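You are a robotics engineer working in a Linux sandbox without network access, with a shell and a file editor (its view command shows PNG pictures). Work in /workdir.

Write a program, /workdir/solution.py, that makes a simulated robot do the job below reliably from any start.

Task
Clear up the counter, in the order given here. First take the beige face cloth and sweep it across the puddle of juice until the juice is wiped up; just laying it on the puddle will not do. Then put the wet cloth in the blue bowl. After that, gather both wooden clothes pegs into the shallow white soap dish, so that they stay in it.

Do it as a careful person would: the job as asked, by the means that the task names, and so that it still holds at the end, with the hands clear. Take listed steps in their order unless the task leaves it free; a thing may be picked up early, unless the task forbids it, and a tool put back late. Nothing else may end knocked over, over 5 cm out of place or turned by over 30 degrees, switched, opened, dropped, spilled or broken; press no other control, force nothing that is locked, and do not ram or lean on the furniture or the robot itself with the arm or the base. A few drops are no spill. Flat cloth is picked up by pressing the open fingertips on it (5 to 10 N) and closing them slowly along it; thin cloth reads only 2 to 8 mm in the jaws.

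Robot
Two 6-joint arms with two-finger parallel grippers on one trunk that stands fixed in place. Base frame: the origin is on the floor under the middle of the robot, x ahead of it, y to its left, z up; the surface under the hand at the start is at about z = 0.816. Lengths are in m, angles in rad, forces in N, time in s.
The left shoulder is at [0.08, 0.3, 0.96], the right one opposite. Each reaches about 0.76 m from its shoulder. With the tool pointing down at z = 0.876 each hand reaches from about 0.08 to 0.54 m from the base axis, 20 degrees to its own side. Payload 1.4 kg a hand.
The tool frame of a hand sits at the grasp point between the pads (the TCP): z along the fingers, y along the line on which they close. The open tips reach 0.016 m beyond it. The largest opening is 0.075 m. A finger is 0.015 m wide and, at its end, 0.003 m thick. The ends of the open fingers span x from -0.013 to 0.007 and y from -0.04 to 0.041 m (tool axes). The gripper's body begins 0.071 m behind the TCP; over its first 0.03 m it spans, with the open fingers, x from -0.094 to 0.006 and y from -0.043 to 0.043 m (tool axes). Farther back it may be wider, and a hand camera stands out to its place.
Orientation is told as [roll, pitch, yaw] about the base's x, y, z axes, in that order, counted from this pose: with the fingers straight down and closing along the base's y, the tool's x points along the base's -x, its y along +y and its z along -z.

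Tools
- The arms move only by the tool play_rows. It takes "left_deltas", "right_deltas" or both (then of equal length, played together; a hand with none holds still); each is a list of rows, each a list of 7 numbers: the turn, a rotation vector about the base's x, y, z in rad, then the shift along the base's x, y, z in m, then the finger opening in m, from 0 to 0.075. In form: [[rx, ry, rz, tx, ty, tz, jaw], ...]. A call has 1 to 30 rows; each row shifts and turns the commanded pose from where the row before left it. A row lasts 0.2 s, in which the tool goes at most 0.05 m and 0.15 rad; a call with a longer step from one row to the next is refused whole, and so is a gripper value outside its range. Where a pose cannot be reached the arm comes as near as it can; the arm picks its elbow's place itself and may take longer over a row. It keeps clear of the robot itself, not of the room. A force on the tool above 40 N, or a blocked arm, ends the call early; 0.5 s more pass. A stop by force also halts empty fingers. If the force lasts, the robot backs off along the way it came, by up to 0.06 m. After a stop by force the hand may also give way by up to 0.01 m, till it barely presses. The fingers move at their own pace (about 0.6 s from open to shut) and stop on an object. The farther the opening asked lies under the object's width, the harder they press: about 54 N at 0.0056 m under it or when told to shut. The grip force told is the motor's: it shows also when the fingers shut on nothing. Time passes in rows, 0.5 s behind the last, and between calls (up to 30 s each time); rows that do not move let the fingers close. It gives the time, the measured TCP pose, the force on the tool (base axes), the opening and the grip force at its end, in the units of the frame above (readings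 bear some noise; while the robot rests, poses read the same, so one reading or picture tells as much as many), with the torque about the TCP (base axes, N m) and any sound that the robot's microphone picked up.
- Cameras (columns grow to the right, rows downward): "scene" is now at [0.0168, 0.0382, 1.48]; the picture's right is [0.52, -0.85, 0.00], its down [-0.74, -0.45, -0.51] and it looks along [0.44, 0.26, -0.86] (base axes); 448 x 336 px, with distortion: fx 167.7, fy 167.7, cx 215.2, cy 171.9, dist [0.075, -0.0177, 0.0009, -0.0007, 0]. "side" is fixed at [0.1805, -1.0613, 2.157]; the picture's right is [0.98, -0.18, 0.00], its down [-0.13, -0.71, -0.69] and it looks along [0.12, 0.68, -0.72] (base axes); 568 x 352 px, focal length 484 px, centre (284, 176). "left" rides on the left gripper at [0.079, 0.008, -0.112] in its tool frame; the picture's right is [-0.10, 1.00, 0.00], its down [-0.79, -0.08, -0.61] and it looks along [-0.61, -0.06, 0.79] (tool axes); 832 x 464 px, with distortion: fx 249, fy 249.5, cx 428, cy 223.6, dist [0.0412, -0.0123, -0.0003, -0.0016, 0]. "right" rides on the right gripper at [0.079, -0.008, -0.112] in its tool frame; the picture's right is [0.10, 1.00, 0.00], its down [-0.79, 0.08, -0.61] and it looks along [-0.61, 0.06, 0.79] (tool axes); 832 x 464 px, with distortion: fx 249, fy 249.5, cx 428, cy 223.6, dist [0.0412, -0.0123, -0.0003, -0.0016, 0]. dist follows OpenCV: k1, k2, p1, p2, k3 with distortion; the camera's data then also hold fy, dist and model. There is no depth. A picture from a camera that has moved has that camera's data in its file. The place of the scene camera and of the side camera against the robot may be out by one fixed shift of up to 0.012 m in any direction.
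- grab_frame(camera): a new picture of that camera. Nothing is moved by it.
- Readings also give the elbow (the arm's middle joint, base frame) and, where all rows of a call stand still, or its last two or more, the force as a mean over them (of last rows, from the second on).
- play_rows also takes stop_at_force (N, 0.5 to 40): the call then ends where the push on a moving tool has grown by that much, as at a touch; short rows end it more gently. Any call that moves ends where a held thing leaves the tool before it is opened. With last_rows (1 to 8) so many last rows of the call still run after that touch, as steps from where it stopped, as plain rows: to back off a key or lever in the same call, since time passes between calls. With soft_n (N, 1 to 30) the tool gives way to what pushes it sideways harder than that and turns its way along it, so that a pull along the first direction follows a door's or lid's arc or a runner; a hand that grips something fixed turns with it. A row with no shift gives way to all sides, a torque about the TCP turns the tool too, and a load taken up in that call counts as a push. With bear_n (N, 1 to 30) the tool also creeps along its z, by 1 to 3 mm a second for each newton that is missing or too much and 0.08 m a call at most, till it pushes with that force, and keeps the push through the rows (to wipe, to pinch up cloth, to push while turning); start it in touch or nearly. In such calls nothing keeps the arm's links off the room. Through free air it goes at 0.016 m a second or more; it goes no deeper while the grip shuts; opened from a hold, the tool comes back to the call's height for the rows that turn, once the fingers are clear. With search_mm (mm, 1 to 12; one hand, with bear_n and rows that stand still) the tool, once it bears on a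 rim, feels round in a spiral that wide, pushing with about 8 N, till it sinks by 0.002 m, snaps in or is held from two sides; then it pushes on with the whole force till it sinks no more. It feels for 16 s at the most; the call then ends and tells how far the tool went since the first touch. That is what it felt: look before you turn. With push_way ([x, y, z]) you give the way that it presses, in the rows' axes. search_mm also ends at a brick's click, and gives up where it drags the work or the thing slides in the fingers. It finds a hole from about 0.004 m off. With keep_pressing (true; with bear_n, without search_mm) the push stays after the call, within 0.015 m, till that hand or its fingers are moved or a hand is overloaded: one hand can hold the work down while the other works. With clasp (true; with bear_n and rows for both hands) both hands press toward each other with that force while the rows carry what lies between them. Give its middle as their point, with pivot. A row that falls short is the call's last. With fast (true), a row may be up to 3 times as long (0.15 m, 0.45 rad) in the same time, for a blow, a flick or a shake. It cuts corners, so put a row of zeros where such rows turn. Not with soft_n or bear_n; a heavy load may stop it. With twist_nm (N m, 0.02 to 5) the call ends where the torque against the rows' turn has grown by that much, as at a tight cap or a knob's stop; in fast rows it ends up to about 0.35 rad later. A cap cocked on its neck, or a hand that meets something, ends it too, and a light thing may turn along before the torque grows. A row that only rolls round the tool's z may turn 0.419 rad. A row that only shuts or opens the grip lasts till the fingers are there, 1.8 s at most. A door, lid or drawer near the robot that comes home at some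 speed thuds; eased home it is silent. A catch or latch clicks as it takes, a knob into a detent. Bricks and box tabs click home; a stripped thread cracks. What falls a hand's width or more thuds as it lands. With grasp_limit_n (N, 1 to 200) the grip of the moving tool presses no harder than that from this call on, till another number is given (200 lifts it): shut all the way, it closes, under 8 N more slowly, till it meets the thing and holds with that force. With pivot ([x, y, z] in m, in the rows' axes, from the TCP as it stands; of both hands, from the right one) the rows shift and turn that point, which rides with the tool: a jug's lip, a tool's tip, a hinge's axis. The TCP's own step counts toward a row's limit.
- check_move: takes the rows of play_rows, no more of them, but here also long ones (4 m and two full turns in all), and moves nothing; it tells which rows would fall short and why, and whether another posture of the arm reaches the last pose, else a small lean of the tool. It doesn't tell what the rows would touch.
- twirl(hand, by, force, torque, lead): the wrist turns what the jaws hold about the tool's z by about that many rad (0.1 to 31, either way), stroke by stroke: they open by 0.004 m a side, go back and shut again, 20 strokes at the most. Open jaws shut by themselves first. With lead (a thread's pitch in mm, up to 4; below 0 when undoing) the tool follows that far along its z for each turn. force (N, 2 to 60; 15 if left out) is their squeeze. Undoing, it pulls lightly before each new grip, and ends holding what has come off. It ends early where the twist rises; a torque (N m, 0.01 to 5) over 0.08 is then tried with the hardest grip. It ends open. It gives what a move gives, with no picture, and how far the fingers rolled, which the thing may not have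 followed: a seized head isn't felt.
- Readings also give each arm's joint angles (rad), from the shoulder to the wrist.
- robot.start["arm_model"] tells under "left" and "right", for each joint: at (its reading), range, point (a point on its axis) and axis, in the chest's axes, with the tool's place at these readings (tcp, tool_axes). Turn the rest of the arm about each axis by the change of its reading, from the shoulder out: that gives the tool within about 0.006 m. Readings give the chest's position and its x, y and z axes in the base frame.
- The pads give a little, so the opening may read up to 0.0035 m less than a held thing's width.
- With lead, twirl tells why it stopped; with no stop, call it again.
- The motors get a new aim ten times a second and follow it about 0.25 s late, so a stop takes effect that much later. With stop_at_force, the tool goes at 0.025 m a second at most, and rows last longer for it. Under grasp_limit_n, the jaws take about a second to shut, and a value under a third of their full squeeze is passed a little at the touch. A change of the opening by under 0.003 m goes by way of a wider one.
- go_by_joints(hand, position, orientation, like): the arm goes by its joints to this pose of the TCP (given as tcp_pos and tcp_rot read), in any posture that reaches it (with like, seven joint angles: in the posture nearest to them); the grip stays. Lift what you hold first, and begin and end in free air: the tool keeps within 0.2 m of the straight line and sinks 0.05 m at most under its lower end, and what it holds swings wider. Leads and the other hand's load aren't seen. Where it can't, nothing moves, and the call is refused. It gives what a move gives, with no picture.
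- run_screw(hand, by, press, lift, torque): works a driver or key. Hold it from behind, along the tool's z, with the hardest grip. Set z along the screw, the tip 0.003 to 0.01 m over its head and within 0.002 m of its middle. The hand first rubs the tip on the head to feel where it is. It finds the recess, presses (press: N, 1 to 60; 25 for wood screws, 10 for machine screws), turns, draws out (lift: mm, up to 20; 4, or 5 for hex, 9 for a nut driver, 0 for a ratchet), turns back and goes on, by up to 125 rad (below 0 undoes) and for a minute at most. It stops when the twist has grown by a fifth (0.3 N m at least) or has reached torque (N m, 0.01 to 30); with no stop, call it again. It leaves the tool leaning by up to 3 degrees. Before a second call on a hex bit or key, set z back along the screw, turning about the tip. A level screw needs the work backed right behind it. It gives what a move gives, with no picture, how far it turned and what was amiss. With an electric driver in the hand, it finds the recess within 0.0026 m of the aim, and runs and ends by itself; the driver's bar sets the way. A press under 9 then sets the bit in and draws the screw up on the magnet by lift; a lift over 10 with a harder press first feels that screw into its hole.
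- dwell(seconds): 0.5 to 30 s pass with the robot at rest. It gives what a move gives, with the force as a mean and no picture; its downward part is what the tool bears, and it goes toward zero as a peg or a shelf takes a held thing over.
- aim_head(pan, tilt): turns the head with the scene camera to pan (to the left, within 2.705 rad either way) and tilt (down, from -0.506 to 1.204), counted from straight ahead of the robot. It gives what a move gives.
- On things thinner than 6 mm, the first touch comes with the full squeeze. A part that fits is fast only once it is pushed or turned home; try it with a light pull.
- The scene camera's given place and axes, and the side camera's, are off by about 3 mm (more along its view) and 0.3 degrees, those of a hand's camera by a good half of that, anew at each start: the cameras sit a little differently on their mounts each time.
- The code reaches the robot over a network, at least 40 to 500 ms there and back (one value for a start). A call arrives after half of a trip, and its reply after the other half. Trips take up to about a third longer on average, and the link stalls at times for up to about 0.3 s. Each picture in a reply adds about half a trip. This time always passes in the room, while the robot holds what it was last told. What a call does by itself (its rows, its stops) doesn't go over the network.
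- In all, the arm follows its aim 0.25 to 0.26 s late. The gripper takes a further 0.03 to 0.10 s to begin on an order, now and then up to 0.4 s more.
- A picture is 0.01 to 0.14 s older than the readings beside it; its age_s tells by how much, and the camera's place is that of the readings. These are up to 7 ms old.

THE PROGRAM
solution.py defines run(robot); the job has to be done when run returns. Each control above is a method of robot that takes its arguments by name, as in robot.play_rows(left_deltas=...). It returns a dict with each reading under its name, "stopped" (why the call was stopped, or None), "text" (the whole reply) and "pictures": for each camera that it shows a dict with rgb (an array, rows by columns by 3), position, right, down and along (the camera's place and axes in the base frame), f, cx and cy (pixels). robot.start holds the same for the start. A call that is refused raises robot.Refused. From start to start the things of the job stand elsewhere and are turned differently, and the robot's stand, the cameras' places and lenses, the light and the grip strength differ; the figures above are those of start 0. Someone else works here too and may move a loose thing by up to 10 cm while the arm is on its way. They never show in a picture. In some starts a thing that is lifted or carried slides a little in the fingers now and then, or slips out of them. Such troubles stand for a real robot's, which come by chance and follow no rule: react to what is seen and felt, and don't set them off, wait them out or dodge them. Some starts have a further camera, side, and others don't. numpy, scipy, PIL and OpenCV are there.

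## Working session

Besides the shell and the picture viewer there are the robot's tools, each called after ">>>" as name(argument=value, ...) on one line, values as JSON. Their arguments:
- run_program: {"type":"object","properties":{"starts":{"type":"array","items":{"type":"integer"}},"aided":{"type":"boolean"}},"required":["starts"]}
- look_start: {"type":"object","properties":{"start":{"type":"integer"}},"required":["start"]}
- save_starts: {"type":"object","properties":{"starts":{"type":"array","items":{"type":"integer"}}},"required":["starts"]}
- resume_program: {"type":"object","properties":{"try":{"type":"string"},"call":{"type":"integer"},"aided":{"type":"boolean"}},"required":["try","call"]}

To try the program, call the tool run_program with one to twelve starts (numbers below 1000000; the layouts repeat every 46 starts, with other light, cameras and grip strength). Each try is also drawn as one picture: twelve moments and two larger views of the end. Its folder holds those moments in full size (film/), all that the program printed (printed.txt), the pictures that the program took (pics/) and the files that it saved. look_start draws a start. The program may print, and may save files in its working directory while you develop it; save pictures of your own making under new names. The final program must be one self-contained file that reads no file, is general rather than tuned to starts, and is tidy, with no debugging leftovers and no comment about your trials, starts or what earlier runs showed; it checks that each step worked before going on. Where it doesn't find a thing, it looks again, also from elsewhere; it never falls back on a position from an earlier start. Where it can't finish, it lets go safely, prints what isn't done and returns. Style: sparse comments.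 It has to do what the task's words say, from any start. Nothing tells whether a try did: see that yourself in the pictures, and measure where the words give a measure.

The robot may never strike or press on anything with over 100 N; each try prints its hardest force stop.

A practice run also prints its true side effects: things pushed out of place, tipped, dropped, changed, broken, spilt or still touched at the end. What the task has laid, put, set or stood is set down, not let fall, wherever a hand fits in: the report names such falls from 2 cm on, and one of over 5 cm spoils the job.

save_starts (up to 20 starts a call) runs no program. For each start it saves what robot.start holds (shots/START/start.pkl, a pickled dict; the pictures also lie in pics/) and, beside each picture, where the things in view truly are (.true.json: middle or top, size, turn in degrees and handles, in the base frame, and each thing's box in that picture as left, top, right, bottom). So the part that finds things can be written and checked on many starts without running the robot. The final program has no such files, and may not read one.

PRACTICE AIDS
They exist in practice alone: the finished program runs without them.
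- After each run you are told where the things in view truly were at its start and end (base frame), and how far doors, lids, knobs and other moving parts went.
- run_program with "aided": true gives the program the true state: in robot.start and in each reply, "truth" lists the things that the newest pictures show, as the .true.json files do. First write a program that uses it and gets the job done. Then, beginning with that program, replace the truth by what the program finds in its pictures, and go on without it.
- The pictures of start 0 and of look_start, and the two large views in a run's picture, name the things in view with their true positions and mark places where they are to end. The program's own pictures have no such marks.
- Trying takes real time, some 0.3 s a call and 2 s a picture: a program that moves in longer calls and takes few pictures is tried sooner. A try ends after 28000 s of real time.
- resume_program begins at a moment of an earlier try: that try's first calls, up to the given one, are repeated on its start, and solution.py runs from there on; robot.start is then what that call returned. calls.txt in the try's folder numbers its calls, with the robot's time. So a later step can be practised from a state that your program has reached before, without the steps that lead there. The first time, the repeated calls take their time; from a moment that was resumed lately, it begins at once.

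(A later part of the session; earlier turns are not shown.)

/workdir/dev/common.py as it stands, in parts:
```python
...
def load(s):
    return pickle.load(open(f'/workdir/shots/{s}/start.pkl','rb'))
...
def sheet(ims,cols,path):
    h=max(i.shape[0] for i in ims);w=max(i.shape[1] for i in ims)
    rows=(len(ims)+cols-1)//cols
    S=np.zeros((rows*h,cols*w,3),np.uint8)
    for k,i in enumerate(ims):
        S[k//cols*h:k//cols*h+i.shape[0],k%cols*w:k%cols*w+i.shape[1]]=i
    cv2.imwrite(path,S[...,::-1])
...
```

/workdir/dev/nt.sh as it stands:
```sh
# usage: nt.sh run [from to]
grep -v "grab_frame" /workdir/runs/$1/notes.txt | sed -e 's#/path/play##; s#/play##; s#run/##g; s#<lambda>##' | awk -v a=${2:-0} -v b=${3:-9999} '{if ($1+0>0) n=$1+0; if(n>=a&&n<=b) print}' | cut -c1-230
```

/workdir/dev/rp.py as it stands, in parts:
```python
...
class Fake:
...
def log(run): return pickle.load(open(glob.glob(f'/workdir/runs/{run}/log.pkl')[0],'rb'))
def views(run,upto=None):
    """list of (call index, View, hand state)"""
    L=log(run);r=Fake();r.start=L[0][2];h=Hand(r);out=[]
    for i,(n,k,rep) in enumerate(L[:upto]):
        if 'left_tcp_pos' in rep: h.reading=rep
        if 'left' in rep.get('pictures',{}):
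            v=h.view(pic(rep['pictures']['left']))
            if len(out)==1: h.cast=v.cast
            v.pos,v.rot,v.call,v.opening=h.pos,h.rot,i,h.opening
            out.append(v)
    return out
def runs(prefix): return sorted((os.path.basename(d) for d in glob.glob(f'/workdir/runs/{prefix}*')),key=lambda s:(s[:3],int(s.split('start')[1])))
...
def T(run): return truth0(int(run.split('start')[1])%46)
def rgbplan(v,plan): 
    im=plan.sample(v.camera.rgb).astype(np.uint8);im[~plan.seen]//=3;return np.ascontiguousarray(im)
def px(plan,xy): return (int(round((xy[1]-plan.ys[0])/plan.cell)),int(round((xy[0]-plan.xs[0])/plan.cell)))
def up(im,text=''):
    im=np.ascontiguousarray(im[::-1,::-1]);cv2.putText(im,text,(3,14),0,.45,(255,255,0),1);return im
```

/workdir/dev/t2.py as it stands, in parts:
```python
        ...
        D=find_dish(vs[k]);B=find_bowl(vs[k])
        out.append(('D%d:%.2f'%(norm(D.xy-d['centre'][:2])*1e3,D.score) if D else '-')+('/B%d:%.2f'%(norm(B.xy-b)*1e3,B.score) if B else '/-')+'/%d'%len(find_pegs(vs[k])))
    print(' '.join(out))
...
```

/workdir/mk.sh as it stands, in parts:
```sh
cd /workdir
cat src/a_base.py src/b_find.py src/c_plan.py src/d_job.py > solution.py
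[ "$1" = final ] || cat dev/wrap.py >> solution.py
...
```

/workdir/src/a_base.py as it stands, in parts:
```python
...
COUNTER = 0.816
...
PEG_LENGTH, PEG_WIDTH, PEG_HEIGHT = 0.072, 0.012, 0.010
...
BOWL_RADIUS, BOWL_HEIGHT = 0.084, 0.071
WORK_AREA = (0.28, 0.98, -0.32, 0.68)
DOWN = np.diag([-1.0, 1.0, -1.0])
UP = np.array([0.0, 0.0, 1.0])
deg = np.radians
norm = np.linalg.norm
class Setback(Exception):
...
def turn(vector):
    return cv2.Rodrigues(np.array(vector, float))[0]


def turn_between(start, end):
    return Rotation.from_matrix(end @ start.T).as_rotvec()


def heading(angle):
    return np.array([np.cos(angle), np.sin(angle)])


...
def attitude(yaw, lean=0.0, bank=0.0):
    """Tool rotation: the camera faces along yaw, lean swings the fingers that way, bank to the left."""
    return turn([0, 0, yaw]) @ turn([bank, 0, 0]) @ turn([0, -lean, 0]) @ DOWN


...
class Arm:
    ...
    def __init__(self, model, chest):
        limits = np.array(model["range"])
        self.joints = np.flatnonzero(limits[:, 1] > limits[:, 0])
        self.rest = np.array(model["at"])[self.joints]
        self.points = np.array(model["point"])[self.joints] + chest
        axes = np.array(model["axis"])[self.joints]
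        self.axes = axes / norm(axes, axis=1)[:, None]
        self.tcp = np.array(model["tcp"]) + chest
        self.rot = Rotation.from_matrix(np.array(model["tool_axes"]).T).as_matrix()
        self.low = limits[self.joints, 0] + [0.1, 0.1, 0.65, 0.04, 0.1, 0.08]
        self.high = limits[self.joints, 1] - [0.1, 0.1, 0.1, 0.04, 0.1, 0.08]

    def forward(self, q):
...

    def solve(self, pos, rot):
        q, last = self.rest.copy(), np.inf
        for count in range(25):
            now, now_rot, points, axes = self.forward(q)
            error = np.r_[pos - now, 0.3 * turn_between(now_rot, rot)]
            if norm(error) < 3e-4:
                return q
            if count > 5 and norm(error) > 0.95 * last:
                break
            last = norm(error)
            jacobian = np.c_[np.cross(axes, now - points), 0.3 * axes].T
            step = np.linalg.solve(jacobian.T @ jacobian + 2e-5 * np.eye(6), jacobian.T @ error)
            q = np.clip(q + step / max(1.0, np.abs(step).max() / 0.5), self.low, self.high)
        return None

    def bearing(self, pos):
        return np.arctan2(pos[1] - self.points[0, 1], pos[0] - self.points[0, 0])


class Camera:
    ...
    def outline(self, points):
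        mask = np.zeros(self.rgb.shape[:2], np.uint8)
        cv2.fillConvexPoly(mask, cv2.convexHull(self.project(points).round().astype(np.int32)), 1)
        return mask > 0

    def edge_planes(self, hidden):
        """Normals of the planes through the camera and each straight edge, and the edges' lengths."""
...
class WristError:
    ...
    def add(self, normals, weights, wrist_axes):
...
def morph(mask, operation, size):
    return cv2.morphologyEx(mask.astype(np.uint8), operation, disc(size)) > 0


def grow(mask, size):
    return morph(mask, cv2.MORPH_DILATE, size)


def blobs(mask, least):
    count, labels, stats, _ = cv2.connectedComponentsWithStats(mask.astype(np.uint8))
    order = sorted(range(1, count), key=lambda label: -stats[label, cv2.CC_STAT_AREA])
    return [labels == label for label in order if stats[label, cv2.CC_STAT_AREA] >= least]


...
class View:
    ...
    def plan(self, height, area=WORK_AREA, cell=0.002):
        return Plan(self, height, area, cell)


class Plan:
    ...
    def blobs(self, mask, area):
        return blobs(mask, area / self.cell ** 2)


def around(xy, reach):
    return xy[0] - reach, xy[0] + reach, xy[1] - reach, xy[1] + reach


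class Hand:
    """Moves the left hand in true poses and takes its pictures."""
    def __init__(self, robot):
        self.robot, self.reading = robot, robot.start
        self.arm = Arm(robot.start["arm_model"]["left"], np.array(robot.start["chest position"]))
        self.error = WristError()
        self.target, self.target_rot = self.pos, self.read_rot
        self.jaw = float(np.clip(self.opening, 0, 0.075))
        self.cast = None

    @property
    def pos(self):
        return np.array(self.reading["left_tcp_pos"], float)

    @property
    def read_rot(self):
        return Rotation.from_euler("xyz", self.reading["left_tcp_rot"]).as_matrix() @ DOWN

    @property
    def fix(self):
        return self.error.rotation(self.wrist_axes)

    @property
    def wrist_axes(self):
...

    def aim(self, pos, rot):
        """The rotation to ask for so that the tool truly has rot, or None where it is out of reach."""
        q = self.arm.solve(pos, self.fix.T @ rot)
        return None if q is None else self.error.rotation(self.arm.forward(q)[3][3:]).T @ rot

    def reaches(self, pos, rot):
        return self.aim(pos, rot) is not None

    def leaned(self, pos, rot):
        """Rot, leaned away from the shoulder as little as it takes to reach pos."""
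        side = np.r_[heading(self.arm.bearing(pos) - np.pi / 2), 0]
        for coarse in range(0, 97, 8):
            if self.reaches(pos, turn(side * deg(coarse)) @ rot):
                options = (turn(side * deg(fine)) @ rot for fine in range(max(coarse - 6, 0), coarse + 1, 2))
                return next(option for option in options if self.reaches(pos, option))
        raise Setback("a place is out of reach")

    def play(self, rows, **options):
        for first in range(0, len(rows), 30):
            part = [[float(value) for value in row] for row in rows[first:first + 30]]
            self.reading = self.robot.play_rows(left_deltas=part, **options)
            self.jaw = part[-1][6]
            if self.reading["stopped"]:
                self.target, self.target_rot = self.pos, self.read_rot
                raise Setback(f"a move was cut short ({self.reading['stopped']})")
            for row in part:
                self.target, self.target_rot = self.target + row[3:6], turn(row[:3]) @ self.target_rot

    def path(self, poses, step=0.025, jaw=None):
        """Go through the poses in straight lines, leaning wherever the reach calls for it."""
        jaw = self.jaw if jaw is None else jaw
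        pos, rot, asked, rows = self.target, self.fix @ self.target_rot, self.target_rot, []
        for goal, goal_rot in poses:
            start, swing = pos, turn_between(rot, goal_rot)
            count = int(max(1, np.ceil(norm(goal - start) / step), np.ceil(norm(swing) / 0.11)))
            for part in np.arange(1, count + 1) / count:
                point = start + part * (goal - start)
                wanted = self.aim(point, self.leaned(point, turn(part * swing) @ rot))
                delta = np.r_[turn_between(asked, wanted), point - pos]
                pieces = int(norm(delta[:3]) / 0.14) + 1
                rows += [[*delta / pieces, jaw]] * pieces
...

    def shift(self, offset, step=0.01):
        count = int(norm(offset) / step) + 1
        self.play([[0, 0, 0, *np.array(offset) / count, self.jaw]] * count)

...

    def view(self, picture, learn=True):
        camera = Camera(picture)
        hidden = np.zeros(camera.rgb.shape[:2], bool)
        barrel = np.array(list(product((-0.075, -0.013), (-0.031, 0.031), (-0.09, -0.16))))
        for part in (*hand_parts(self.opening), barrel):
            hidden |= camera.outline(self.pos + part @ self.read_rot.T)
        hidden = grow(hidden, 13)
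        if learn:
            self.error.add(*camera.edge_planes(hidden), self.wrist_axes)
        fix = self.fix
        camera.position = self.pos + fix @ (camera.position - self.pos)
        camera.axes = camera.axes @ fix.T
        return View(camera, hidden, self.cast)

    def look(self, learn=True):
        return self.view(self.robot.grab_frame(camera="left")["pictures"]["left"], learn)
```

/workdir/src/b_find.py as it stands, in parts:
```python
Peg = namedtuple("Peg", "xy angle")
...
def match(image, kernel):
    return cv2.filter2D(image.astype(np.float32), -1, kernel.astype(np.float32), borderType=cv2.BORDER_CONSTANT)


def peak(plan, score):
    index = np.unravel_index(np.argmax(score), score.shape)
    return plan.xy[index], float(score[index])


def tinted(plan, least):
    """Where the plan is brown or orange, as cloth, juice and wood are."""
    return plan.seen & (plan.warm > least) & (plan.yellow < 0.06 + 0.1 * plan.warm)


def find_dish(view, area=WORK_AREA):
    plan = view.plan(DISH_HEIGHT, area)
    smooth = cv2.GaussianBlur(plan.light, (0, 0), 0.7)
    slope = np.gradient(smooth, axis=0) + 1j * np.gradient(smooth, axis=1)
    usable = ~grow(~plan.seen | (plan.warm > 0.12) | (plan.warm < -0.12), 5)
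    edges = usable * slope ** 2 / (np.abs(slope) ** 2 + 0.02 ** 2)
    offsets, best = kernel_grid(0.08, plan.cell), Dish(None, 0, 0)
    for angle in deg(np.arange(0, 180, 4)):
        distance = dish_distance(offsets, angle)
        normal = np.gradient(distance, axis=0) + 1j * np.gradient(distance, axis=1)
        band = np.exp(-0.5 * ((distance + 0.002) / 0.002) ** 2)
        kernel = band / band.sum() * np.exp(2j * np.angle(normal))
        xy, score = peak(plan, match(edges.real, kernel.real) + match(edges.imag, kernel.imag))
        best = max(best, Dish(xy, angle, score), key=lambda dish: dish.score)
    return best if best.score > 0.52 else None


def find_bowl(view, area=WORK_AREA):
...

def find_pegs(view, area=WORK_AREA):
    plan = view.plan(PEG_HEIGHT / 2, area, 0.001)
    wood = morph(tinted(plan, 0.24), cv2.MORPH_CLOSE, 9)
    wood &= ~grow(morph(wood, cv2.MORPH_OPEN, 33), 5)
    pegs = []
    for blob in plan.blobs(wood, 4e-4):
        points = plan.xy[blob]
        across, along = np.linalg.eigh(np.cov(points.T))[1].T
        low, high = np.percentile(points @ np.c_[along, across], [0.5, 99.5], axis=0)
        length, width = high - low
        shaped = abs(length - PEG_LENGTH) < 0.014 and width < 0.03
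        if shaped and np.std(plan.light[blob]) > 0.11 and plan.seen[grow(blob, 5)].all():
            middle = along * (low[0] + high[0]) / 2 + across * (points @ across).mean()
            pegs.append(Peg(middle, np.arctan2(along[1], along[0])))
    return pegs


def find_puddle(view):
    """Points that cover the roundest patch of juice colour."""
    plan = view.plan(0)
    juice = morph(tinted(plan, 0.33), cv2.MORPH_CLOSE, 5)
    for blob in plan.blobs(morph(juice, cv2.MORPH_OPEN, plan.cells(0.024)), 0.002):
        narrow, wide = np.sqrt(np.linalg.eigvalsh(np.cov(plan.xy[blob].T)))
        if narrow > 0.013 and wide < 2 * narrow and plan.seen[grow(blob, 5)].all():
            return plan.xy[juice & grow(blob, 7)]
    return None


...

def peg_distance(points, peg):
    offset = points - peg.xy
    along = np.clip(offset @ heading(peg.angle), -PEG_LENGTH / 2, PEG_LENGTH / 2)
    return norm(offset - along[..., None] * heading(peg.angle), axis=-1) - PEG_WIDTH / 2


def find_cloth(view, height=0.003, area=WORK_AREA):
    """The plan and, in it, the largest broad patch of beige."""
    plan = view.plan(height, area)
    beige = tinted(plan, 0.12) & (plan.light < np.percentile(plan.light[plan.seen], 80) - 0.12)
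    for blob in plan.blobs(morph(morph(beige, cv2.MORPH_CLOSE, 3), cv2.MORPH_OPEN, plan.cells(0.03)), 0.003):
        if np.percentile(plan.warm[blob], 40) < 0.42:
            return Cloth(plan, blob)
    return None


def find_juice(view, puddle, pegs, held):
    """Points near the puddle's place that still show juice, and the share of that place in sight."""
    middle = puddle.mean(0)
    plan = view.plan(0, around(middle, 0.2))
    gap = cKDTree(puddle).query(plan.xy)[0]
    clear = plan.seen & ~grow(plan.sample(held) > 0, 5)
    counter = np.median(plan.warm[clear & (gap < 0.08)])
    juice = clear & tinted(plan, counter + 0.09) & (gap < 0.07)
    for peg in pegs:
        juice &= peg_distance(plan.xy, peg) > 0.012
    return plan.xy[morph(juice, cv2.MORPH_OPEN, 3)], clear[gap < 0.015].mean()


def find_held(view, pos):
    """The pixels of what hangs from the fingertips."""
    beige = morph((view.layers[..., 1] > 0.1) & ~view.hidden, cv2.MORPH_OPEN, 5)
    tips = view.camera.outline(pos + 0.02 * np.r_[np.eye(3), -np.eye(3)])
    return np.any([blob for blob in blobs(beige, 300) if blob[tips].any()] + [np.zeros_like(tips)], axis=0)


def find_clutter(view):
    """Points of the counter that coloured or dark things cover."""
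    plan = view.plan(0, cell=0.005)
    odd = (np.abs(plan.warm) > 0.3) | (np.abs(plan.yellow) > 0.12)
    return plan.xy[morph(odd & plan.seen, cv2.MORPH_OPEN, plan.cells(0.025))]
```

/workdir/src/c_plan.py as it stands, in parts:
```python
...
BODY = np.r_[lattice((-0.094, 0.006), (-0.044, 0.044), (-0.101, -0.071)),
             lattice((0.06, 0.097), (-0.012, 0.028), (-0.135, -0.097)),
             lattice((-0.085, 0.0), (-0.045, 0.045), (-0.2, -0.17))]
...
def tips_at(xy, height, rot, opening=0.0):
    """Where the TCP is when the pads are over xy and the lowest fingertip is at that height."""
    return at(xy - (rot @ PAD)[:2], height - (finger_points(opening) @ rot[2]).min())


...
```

View /workdir/dev/a.png

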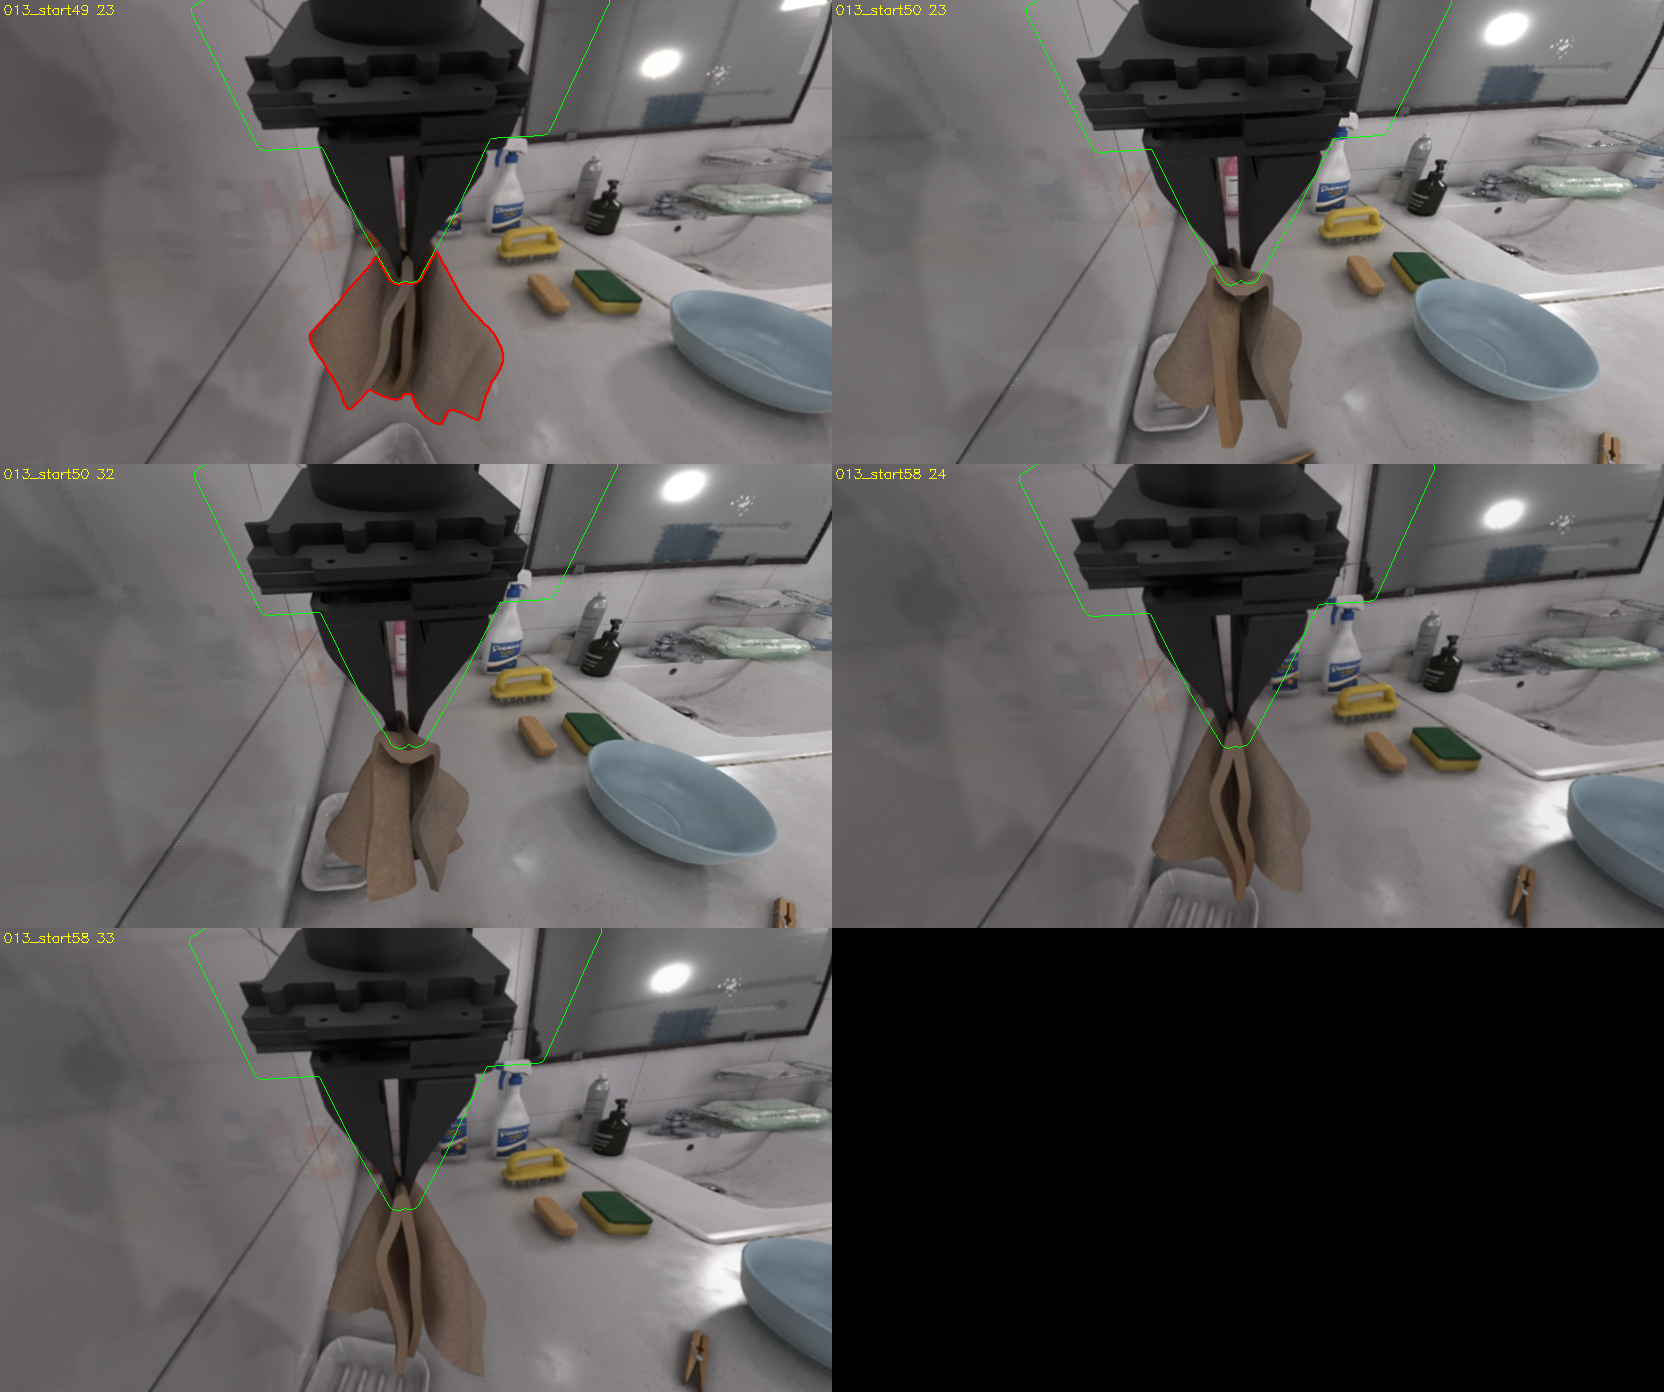

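```bash
cd /workdir/dev && cat > t5.py <<'E'
from rp import *
L=log('013_start58')
for i,(n,k,r) in enumerate(L):
    if 'out of reach' in r.get('text',''):
        print(i,n,len(k['left_deltas']),np.sum(k['left_deltas'],0));print(r['text']);print(r.keys());break
print(L[0][2]['arm_model']['left']['range'])
for run,upto in (('013_start50',68),('013_start53',8)):
    vs=views(run,upto);t=T(run)
    print([(p['centre'],p['yaw']) for p in t['clothes peg']])
    for v in vs[-2:]: print(run,v.call,find_pegs(v))
E
python3 t5.py; cat /workdir/runs/013_start50/printed.txt; sh nt.sh 013_start53 | head -20
```

```text
34 play_rows 27 [-0.062 -0.031 -0.634 -0.016 -0.415  0.031  0.   ]
time_s: 88.1
left_tcp_pos: [0.4285, 0.244, 1.1108]
left_tcp_rot: [-0.014, -0.44, -0.562]
left_wrist_force: [-8.6, 2.2, -8.7]
left_wrist_torque: [0.02, -0.13, 0.0]
left_opening: 0.0037
left_finger_force: 53.8
left_joint angles: [0.108, 0.333, 0.0, 0.894, 1.518, 1.37, -0.417]
left_elbow: [0.1631, 0.2877, 1.2102]
left hand out of reach, approached as far as the arm can: row 17 (row 17: joint 4 at its end (1 is at the shoulder); short by 0.006 m and 0.017 rad)
right_tcp_pos: [0.3973, -0.3011, 0.8844]
right_tcp_rot: [-0.009, -0.002, 0.005]
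right_wrist_force: [0.7, 0.1, -0.2]
right_wrist_torque: [0.03, -0.04, 0.01]
right_opening: 0.0748
right_finger_force: 0.0
right_joint angles: [0.002, 0.468, 0.0, 1.628, 1.044, 1.58, -0.005]
right_elbow: [0.199, -0.2997, 1.1932]
left joints allow a turn about the tool's z of: [1.571, -2.618]
chest position: [-0.0001, -0.0, 0.96]
chest axes: [[1.0, 0.0, 0.0], [0.0, 1.0, 0.0], [0.0, 0.0, 1.0]]
head pan, tilt: [0.0, 0.949]
dict_keys(['stopped', 'text', 'time_s', 'left_tcp_pos', 'left_tcp_rot', 'left_wrist_force', 'left_wrist_torque', 'left_opening', 'left_finger_force', 'left_joint angles', 'left_elbow', 'left hand out of reach, approached as far as the arm can', 'right_tcp_pos', 'right_tcp_rot', 'right_wrist_force', 'right_wrist_torque', 'right_opening', 'right_finger_force', 'right_joint angles', 'right_elbow', "left joints allow a turn about the tool's z of", 'chest position', 'chest axes', 'head pan, tilt', 'truth', 'pictures'])
[[-2.58309, 3.01942], [-1.53589, 2.05949], [0.0, 0.0], [0.03491, 3.05433], [-1.53589, 1.53589], [0.03491, 3.10669], [-2.05949, 2.05949]]
[([0.39, -0.021, 0.821], -55.0), ([0.42, 0.303, 0.821], 99.0)]
013_start50 60 []
013_start50 66 [Peg(xy=array([0.606, 0.013]), angle=np.float64(2.015733999043544)), Peg(xy=array([0.407, 0.307]), angle=np.float64(1.2068534164874154)), Peg(xy=array([ 0.393, -0.025]), angle=np.float64(2.1871617752691574))]
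[([0.457, 0.227, 0.821], 88.0), ([0.548, 0.16, 0.821], -18.0)]
013_start53 5 [Peg(xy=array([0.462, 0.227]), angle=np.float64(1.532675813361076)), Peg(xy=array([0.556, 0.158]), angle=np.float64(2.8097372107550806))]
013_start53 7 [Peg(xy=array([0.554, 0.158]), angle=np.float64(2.813053969766772))]
a peg can't be gripped where it lies
ZIG 0.0
1 1.5 run [0.3969, 0.2998, 0.885] [ 0.  0. -1.] F [-0.9, 0.1, 0.5] jaw 0.0748 0.0 
2 4.0 look_from/travel [0.3216, 0.2184, 1.0389] [  1. -11.   1.] F [0.7, -0.2, -2.7] jaw 0.0002 39.2 
4 8.8 look_from/travel [0.3888, 0.2, 1.0811] [  1. -19.   1.] F [-0.2, -0.5, -0.1] jaw 0.0002 38.7 
6 14.1 look_from/travel [0.4869, 0.2997, 1.0338] [  1. -29.   2.] F [4.5, -0.8, 3.8] jaw 0.0002 38.6 
8 27.4 look_from/travel [0.3225, 0.2194, 1.0403] [  1. -11.   1.] F [3.3, 0.6, 2.3] jaw 0.0002 38.5 
10 31.9 look_from/travel [0.3887, 0.2007, 1.0813] [  0. -19.   2.] F [-4.1, 2.2, -3.9] jaw 0.0002 38.7 
12 42.0 pick_peg/travel [0.4629, 0.2356, 0.8828] [ -1. -18. -91.] F [-4.5, 0.0, 1.1] jaw 0.0402 0.0 
14 43.5 pick_peg/move [0.4575, 0.2357, 0.8541] [ -1. -18. -91.] F [-0.3, -0.3, 0.8] jaw 0.0402 0.1 
15 44.3 pick_peg/settle/shift [0.4558, 0.2347, 0.8498] [ -1. -18. -91.] F [0.6, 0.4, 1.3] jaw 0.0402 0.0 
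16 45.7 pick_peg/shift [0.456, 0.2339, 0.8318] [ -1. -18. -91.] F [-0.9, 1.0, 5.3] jaw 0.0402 0.1 
contact [ 0.0003  0.0002 -0.0019]
18 47.3 pick_peg/set_jaw [0.4532, 0.2343, 0.8315] [ -1. -19. -90.] F [0.0, 0.2, 4.4] jaw 0.0112 56.6 
19 49.1 pick_peg/shift [0.4507, 0.2352, 0.8626] [ -3. -18. -90.] F [-2.2, -0.1, -2.9] jaw 0.0112 56.6 
20 54.9 lay_peg/travel [0.5525, 0.3818, 0.8801] [  1. -19.  15.] F [1.0, -0.3, 1.4] jaw 0.0112 56.1 
dish Dish(xy=array([0.564, 0.374]), angle=np.float64(0.4886921905584123), score=0.5816641449928284) Dish(xy=array([0.564, 0.372]), angle=np.float64(0.4886921905584123), score=0.7299849987030029)
22 56.8 lay_peg/move [0.5539, 0.3842, 0.8702] [  1. -20.  16.] F [-0.1, 0.1, 2.5] jaw 0.0112 55.7 
23 57.6 lay_peg/settle/shift [0.5537, 0.3844, 0.8628] [  1. -20.  16.] F [2.7, 0.5, 2.2] jaw 0.0112 55.7 
24 59.1 lay_peg/shift [0.5535, 0.3839, 0.8417] [  1. -20.  16.] F [0.8, 0.7, 2.2] jaw 0.0112 56.1 
lay [ 0.0004 -0.0004  0.0083]
```

```bash
cd /workdir/dev && cat > t6.py <<'E'
from rp import *
from common import load
r=Fake();r.start=load(7);h=Hand(r)
print(truth0(7)['face cloth'])
for el in (0.65,0.55,0.45):
    h.arm.low[2]=0.035+el
    out=[]
    for lean in (20,30,36,40,44,48):
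        rot=attitude(0,deg(lean))
        xs=[x for x in np.arange(.55,.85,.002) if h.reaches(tips_at(np.array([x,.3]),.018,rot),rot)]
        pos=tips_at(np.array([.6,.3]),.003,rot)
        out.append((lean,round(max(xs),3),round((pos+BODY@rot.T)[:,2].min()-COUNTER,3)))
    print(el,out)
vs=views('013_start53',8);c=max(filter(None,[find_cloth(v) for v in vs]),key=lambda c:c.mask.sum());p=c.plan.xy[c.mask];print(p.min(0),p.max(0),len(p)*4e-6)
for s in range(46):
    t=truth0(s);c=t['face cloth'][0];d=t['soap dish'][0];b=t['small plastic bowl'][0]
    if c['centre'][0]>.74: print(s,c['centre'][:2],c['yaw'],'dish',d['centre'][:2],'bowl',b['centre'][:2])
E
python3 t6.py
```

```text
[{'name': 'face cloth', 'centre': [0.765, 0.328, 0.82], 'corners': [[0.883, 0.232, 0.819], [0.867, 0.44, 0.819], [0.648, 0.427, 0.819], [0.665, 0.212, 0.819]], 'top_z': 0.832, 'box': [388, 334, 431, 341]}]
0.65 [(20, np.float64(0.612), np.float64(0.078)), (30, np.float64(0.658), np.float64(0.056)), (36, np.float64(0.686), np.float64(0.042)), (40, np.float64(0.702), np.float64(0.032)), (44, np.float64(0.72), np.float64(0.022)), (48, np.float64(0.736), np.float64(0.012))]
0.55 [(20, np.float64(0.618), np.float64(0.078)), (30, np.float64(0.664), np.float64(0.056)), (36, np.float64(0.69), np.float64(0.042)), (40, np.float64(0.708), np.float64(0.032)), (44, np.float64(0.724), np.float64(0.022)), (48, np.float64(0.74), np.float64(0.012))]
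0.45 [(20, np.float64(0.622), np.float64(0.078)), (30, np.float64(0.668), np.float64(0.056)), (36, np.float64(0.694), np.float64(0.042)), (40, np.float64(0.712), np.float64(0.032)), (44, np.float64(0.728), np.float64(0.022)), (48, np.float64(0.744), np.float64(0.012))]
[0.652 0.218] [0.9   0.438] 0.0423Traceback (most recent call last):
  File "/workdir/dev/t6.py", line 17, in <module>
    if c['centre'][0]>.74: print(s,c['centre'][:2],c['yaw'],'dish',d['centre'][:2],'bowl',b['centre'][:2])
                                                   ~^^^^^^^
KeyError: 'yaw'
```

```bash
cd /workdir/dev && cat > t7.py <<'E'
from rp import *
ims=[]
for r in ('013_start50','013_start53'):
    L=open(f'/workdir/runs/{r}/notes.txt').read().split('\n')
    idx=[int(l.split()[0]) for l in L if 'grab_frame' in l and 'lay_peg' in l]
    vs=views(r);d=np.array(T(r)['soap dish'][0]['centre'][:2])
    for v in [v for v in vs if v.call in idx]+vs[-2:]:
        plan=v.plan(0.014,around(d,.1),0.0007)
        ims.append(up(rgbplan(v,plan),r[4:]+' '+str(v.call)))
sheet(ims,6,'a.png');print(len(ims))
E
python3 t7.py
```

```text
12
```

View /workdir/dev/a.png

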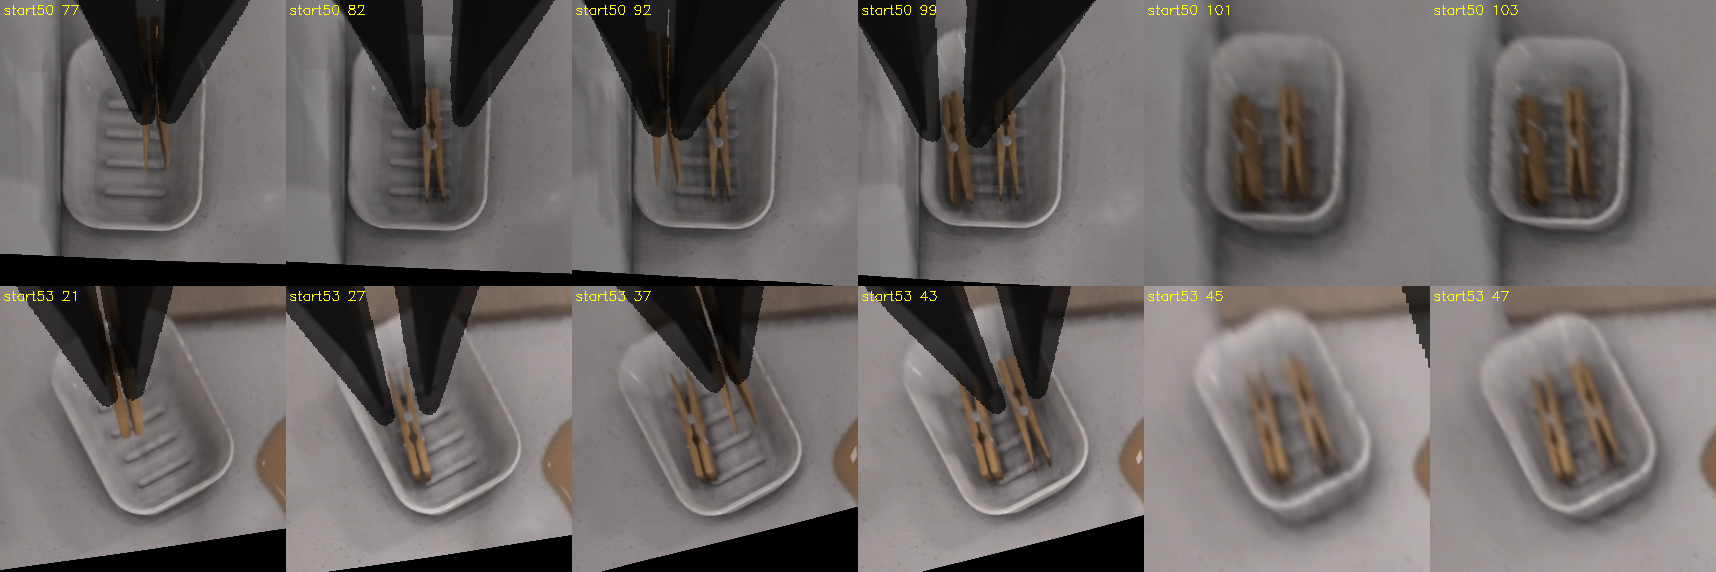

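```bash
cd /workdir && cp -r src src_v1 && python3 - <<'E'
import re
def sub(path, old, new):
    s=open(path).read()
    assert s.count(old)==1,(path,old,s.count(old))
    open(path,'w').write(s.replace(old,new))
A='src/a_base.py'
sub(A,"[0.1, 0.1, 0.65, 0.04, 0.1, 0.08]","[0.1, 0.1, 0.65, 0.1, 0.1, 0.1]")
sub(A,"self.high = limits[self.joints, 1] - [0.1, 0.1, 0.1, 0.04, 0.1, 0.08]","self.high = limits[self.joints, 1] - 0.1")
s=open(A).read()
i=s.index("    def aim(self, pos, rot):");j=s.index("    def shift(self, offset")
s=s[:i]+'''    def aim(self, pos, rot):
        """The rotation to ask for so that the tool truly has rot, or None where it is out of reach."""
        asked = self.fix.T @ rot
        q = self.arm.solve(pos, asked)
        if q is not None:
            asked = self.error.rotation(self.arm.forward(q)[3][3:]).T @ rot
            q = self.arm.solve(pos, asked, q)
        return None if q is None else asked

    def reaches(self, pos, rot):
        return self.aim(pos, rot) is not None

    def leaned(self, pos, rot):
        """Rot, leaned away from the shoulder as little as it takes to reach pos."""
        side = np.r_[heading(self.arm.bearing(pos) - np.pi / 2), 0]
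        for coarse in range(0, 97, 8):
            if self.reaches(pos, turn(side * deg(coarse)) @ rot):
                options = (turn(side * deg(fine)) @ rot for fine in range(max(coarse - 6, 0), coarse + 1, 2))
                return next(option for option in options if self.reaches(pos, option))
        raise Setback("a place is out of reach")

    def posture(self, pos, rot):
        """The tool's tilt and yaw against the line from the shoulder, which blend within the wrist's range."""
        local = turn(-self.arm.bearing(pos) * UP) @ rot @ DOWN
        axis = np.cross(UP, local[:, 2])
        tilt = axis / max(norm(axis), 1e-9) * np.arctan2(norm(axis), local[2, 2])
        spin = turn(-tilt) @ local
        return tilt + np.arctan2(spin[1, 0], spin[0, 0]) * UP

    def rotation(self, pos, posture):
        return turn(self.arm.bearing(pos) * UP) @ turn(posture * (1 - UP)) @ turn(posture * UP) @ DOWN

    def course(self, poses, step):
        """Close-set poses on straight lines through the given ones, leaned wherever the reach calls for it."""
        course, (start, start_rot) = [], self.goal
        for end, end_rot in poses:
            first, last = self.posture(start, start_rot), self.posture(end, end_rot)
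            count = int(max(norm(end - start) / step, norm(last - first) / 0.11) + 0.999)
            for part in np.linspace(0, 1, count + 1)[1:]:
                pos = start + part * (end - start)
                course.append((pos, self.leaned(pos, self.rotation(pos, first + part * (last - first)))))
            start, start_rot = end, end_rot
        return course

    def play(self, rows):
        for first in range(0, len(rows), 30):
            part = [[float(value) for value in row] for row in rows[first:first + 30]]
            self.reading = self.robot.play_rows(left_deltas=part)
            self.jaw = part[-1][6]
            for row in part:
                self.target, self.target_rot = self.target + row[3:6], turn(row[:3]) @ self.target_rot
            short = "out of reach" in self.reading["text"] or norm(self.target - self.pos) > 0.06
            if self.reading["stopped"] or short:
                self.target, self.target_rot = self.pos, self.read_rot
                raise Setback(f"a move was cut short ({self.reading['stopped'] or 'the arm fell behind'})")

    def follow(self, course, jaw=None):
        pos, asked, rows = self.target, self.target_rot, []
        for point, rot in course:
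            wanted = self.aim(point, rot)
            delta = np.r_[turn_between(asked, wanted), point - pos]
            pieces = int(norm(delta[:3]) / 0.14) + 1
            rows += [[*delta / pieces, self.jaw if jaw is None else jaw]] * pieces
            pos, asked = point, wanted
        self.play(rows)

    def move(self, *poses, step=0.015):
        self.follow(self.course(poses, step))

'''+s[j:]
s=s.replace('''    @property
    def opening(self):''','''    @property
    def goal(self):
        return self.target, self.fix @ self.target_rot

    @property
    def opening(self):''')
s=s.replace('''    @property
    def rot(self):
        return self.fix @ self.read_rot

''','')
s=s.replace('''    def solve(self, pos, rot):
        q, last = self.rest.copy(), np.inf''','''    def solve(self, pos, rot, guess=None):
        q, last = self.rest if guess is None else guess, np.inf''')
s=s.replace('''    def view(self, picture, learn=True):''','''    def view(self, picture):''').replace('''        if learn:
            self.error.add(*camera.edge_planes(hidden), self.wrist_axes)''','''        self.error.add(*camera.edge_planes(hidden), self.wrist_axes)''').replace('''    def look(self, learn=True):
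        return self.view(self.robot.grab_frame(camera="left")["pictures"]["left"], learn)''','''    def look(self):
        return self.view(self.robot.grab_frame(camera="left")["pictures"]["left"])''')
open(A,'w').write(s)
sub('dev/rp.py',"h.pos,h.rot,i","h.pos,h.fix@h.read_rot,i")

B='src/b_find.py'
sub(B,'''        kernel = band / band.sum() * np.exp(2j * np.angle(normal))
        xy, score = peak(plan, match(edges.real, kernel.real) + match(edges.imag, kernel.imag))
''','''        band /= band.sum()
        kernel = band * np.exp(2j * np.angle(normal))
        fit = match(edges.real, kernel.real) + match(edges.imag, kernel.imag)
        xy, score = peak(plan, fit / (0.4 + 0.6 * match(usable, band)))
''')
s=open(B).read()
i=s.index("def find_pegs(");j=s.index("def find_puddle(")
s=s[:i]+'''def peg_distance(points, peg):
    offset = points - peg.xy
    along = np.clip(offset @ heading(peg.angle), -PEG_LENGTH / 2, PEG_LENGTH / 2)
    return norm(offset - along[..., None] * heading(peg.angle), axis=-1) - PEG_WIDTH / 2


def fit_pair(points):
    """The two pegs that between them cover the points, if any do."""
    pegs = [Peg(xy, angle) for xy in points[::len(points) // 110] for angle in deg(np.arange(0, 180, 6))]
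    gaps = np.array([peg_distance(points[::4], peg) for peg in pegs])
    cover = np.clip(0.75 - gaps / 0.012, 0, 1).astype(np.float32)
    union = cover.sum(1)[:, None] + cover.sum(1) - cover @ cover.T
    first, second = np.unravel_index(np.argmax(union), union.shape)
    return [pegs[first], pegs[second]] if np.mean(gaps[[first, second]].min(0) < 0.003) > 0.85 else []


def find_pegs(view, area=WORK_AREA, height=PEG_HEIGHT / 2):
    plan = view.plan(height, area, 0.001)
    wood = morph(tinted(plan, 0.24), cv2.MORPH_CLOSE, 9)
    wood &= ~grow(morph(wood, cv2.MORPH_OPEN, 45), 5)
    pegs = []
    for blob in plan.blobs(wood, 4e-4):
        if np.std(plan.light[blob]) < 0.11 or not plan.seen[grow(blob, 5)].all():
            continue
        points = plan.xy[blob]
        across, along = np.linalg.eigh(np.cov(points.T))[1].T
        low, high = np.percentile(points @ np.c_[along, across], [0.5, 99.5], axis=0)
        length, width = high - low
        size = len(points) * plan.cell ** 2
        if abs(length - PEG_LENGTH) < 0.014 and width < 0.03 and size < 0.0016:
            middle = along * (low[0] + high[0]) / 2 + across * (points @ across).mean()
            pegs.append(Peg(middle, np.arctan2(along[1], along[0])))
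        elif 0.0014 < size < 0.003 and length > PEG_LENGTH - 0.014:
            pegs += fit_pair(points)
    return pegs


'''+s[j:]
i=s.rindex("def peg_distance(");j=s.index("def find_cloth(")
s=s[:i]+s[j:]
i=s.index("def find_held(");j=s.index("def find_clutter(")
s=s[:i]+'''def find_held(view, pos):
    """The pixels of what hangs from the fingertips."""
    beige = morph((view.layers[..., 1] > 0.08) & ~view.hidden, cv2.MORPH_OPEN, 5)
    column = view.camera.outline(pos + list(product((-0.025, 0.025), (-0.025, 0.025), (0, -0.1))))
    return np.any([blob for blob in blobs(beige, 200) if blob[column].any()] + [np.zeros_like(column)], axis=0)


def find_stowed(view, bowl):
    """Points of the cloth in or over the bowl, at the height of its rim."""
    plan = view.plan(BOWL_HEIGHT, around(bowl.xy, 0.2))
    inner = norm(plan.xy - bowl.xy, axis=2) < BOWL_RADIUS - 0.015
    beige = morph(tinted(plan, 0.08), cv2.MORPH_OPEN, 5)
    return plan.xy[np.any([blob for blob in plan.blobs(beige, 3e-4) if blob[inner].any()] + [inner & False], axis=0)]


'''+s[j:]
open(B,'w').write(s)
E
cd dev && rm -f /tmp/views_*.pkl && cat > t8.py <<'E'
from rp import *
ims=[]
for r in runs('013'):
    vs=views(r);t=T(r);d=t['soap dish'][0];b=np.array(t['small plastic bowl'][0]['centre'][:2])
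    L=open(f'/workdir/runs/{r}/notes.txt').read().split('\n')
    who={int(l.split()[0]):l.split('} ')[1].replace('run/','') for l in L if 'grab_frame' in l}
    for v in vs[1:]:
        D=find_dish(v);B=find_bowl(v)
        out=[r[4:],v.call,who[v.call][:26].ljust(26),('D%d:%.2f'%(norm(D.xy-d['centre'][:2])*1e3,D.score) if D else '-'),('B%d:%.2f'%(norm(B.xy-b)*1e3,B.score) if B else '-')]
        out+=[np.r_[p.xy] for p in find_pegs(v)]
        if 'juice' in who[v.call]:
            out+=['juice',len(find_juice(v,find_puddle(vs[2]),find_pegs(vs[2]),find_held(v,v.pos))[0])]
        if 'survey' in who[v.call] and B:
            p=find_stowed(v,B);out+=['stowed',len(p),len(p) and np.mean(norm(p-B.xy,axis=1)<BOWL_RADIUS+.004).round(2)]
            if len(p):
                plan=v.plan(BOWL_HEIGHT,around(B.xy,.14),.001);im=rgbplan(v,plan)
                for q in p[::3]: cv2.circle(im,px(plan,q),0,(255,0,0))
                cv2.circle(im,px(plan,B.xy),84,(0,255,0));ims.append(up(im,r+' '+str(v.call)))
        print(*out)
sheet(ims,4,'a.png')
E
python3 t8.py
```

```text
start49 3 survey/look_from/look      D5:0.73 B7:0.65 [0.407 0.196] [ 0.426 -0.001] stowed 0 0
start49 5 survey/look_from/look      D5:0.80 B9:0.62 [0.406 0.195] [ 0.425 -0.001] stowed 0 0
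start49 7 survey/look_from/look      D769:0.55 B15:0.45 stowed 0 0
start49 9 pinch_cloth/look           - -
start49 19 wipe/sweep/<lambda>        D495:0.54 -
start49 23 wipe/juice_left/look       D772:0.58 B15:0.42 juice 0
start49 25 stow_cloth/<lambda>        - -
start49 29 stow_cloth/<lambda>        - -
start49 33 stow_cloth/<lambda>        D766:0.56 B8:0.36
start49 39 survey/look_from/look      D6:0.72 B14:0.46 [ 0.58  -0.111] [ 0.592 -0.119] [0.407 0.197] [0.425 0.001] stowed 1503 1.0
start49 41 survey/look_from/look      D5:0.80 B12:0.48 [0.406 0.195] [ 0.424 -0.   ] stowed 1628 1.0
start49 43 pick_peg/look              - - [0.408 0.191]
start49 47 pick_peg/<lambda>          - - [0.408 0.189]
start49 51 lay_peg/look               D4:0.64 - [ 0.425 -0.004]
start49 57 lay_peg/<lambda>           D4:0.67 - [ 0.425 -0.008]
start49 59 pick_peg/look              D753:0.55 - [ 0.678 -0.14 ] [ 0.429 -0.002]
start49 63 pick_peg/<lambda>          - - [ 0.429 -0.   ]
start49 67 survey/look_from/look      D6:0.73 B12:0.44 [0.476 0.399] stowed 1532 1.0
start49 69 survey/look_from/look      D3:0.79 B12:0.47 [0.473 0.396] stowed 1641 1.0
start50 3 survey/look_from/look      D4:0.76 B2:0.56 [0.421 0.304] [ 0.392 -0.028] stowed 0 0
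start50 5 survey/look_from/look      D3:0.78 B4:0.59 [0.421 0.305] [ 0.392 -0.026] stowed 0 0
start50 7 survey/look_from/look      D6:0.65 B5:0.41 stowed 0 0
start50 9 pinch_cloth/look           D507:0.57 -
start50 19 wipe/sweep/<lambda>        D378:0.56 - [0.417 0.31 ] [0.43  0.313]
start50 23 wipe/juice_left/look       D7:0.68 B6:0.65 juice 0
start50 28 wipe/sweep/<lambda>        - -
start50 32 wipe/juice_left/look       D7:0.66 B4:0.64 juice 0
start50 37 wipe/sweep/<lambda>        - -
start50 41 wipe/juice_left/look       D7:0.65 B4:0.65 [0.526 0.296] juice 0
start50 46 wipe/sweep/<lambda>        - - [0.413 0.31 ] [0.418 0.281]
start50 50 wipe/juice_left/look       D9:0.57 B4:0.65 juice 0
start50 52 stow_cloth/<lambda>        - -
start50 56 stow_cloth/<lambda>        - -
start50 60 stow_cloth/<lambda>        - B4:0.42
start50 66 survey/look_from/look      D5:0.75 B2:0.38 [0.601 0.006] [0.615 0.008] [0.407 0.307] [ 0.393 -0.025] stowed 1390 1.0
start50 68 survey/look_from/look      D3:0.77 B2:0.38 [0.584 0.023] [0.592 0.019] [0.407 0.306] [ 0.391 -0.026] stowed 1547 1.0
start50 70 pick_peg/look              - - [0.407 0.308]
start50 73 pick_peg/<lambda>          - - [0.408 0.309]
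start50 77 lay_peg/look               D7:0.75 -
start50 82 lay_peg/<lambda>           D7:0.73 -
start50 84 pick_peg/look              - - [ 0.39  -0.033]
start50 88 pick_peg/<lambda>          - - [0.665 0.056] [0.69  0.059] [ 0.39  -0.034]
start50 92 lay_peg/look               D7:0.68 -
start50 99 lay_peg/<lambda>           D7:0.67 -
start50 101 survey/look_from/look      D3:0.74 B2:0.37 [0.604 0.009] [0.526 0.454] [0.533 0.422] stowed 1385 1.0
start50 103 survey/look_from/look      D5:0.79 B0:0.39 [0.58  0.028] [0.592 0.023] [0.53  0.423] [0.525 0.455] stowed 1546 1.0
start53 3 survey/look_from/look      D1:0.68 B3:0.64 [0.461 0.228] stowed 0 0
start53 5 survey/look_from/look      D3:0.74 B3:0.67 [0.462 0.227] [0.556 0.158] stowed 0 0
start53 7 survey/look_from/look      D3:0.74 B3:0.46 [0.554 0.158] stowed 0 0
start53 9 survey/look_from/look      D1:0.67 B3:0.64 [0.461 0.228] stowed 0 0
start53 11 survey/look_from/look      D1:0.73 B3:0.68 [0.461 0.227] [0.555 0.158] stowed 0 0
start53 13 pick_peg/look              - - [0.456 0.227]
start53 17 pick_peg/<lambda>          D414:0.57 - [0.455 0.224]
start53 21 lay_peg/look               D1:0.67 -
start53 27 lay_peg/<lambda>           D3:0.67 -
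start53 29 pick_peg/look              - B3:0.54 [0.552 0.155]
start53 33 pick_peg/<lambda>          - - [0.552 0.155]
start53 37 lay_peg/look               D1:0.66 - [0.57  0.391]
start53 43 lay_peg/<lambda>           D3:0.64 -
start53 45 survey/look_from/look      D1:0.69 B1:0.62 [0.569 0.389] [0.588 0.361] stowed 0 0
start53 47 survey/look_from/look      D3:0.75 B3:0.66 [0.569 0.391] [0.583 0.361] stowed 0 0
start58 3 survey/look_from/look      D5:0.78 B3:0.72 [0.38  0.384] [0.452 0.169] stowed 0 0
start58 5 survey/look_from/look      D3:0.77 B6:0.79 [0.451 0.17 ] [0.973 0.5  ] stowed 0 0
start58 7 survey/look_from/look      - B7:0.36 stowed 0 0
start58 9 pinch_cloth/look           - -
start58 20 wipe/sweep/<lambda>        D503:0.58 - [0.45  0.172]
start58 24 wipe/juice_left/look       D791:0.52 - juice 0
start58 29 wipe/sweep/<lambda>        D3:0.69 -
start58 33 wipe/juice_left/look       - - juice 0
start58 35 stow_cloth/<lambda>        - B7:0.70
start58 39 stow_cloth/<lambda>        - B6:0.73
start58 43 stow_cloth/<lambda>        - B5:0.67
start58 49 survey/look_from/look      D1:0.72 B2:0.64 [0.382 0.378] stowed 0 0
start58 51 survey/look_from/look      D1:0.76 B0:0.67 [0.382 0.377] stowed 0 0
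start58 53 survey/look_from/look      D3:0.78 -
start58 55 survey/look_from/look      D5:0.81 B6:0.69 [0.379 0.384] stowed 0 0
start58 57 survey/look_from/look      - B6:0.63 [0.385 0.38 ] stowed 0 0
```

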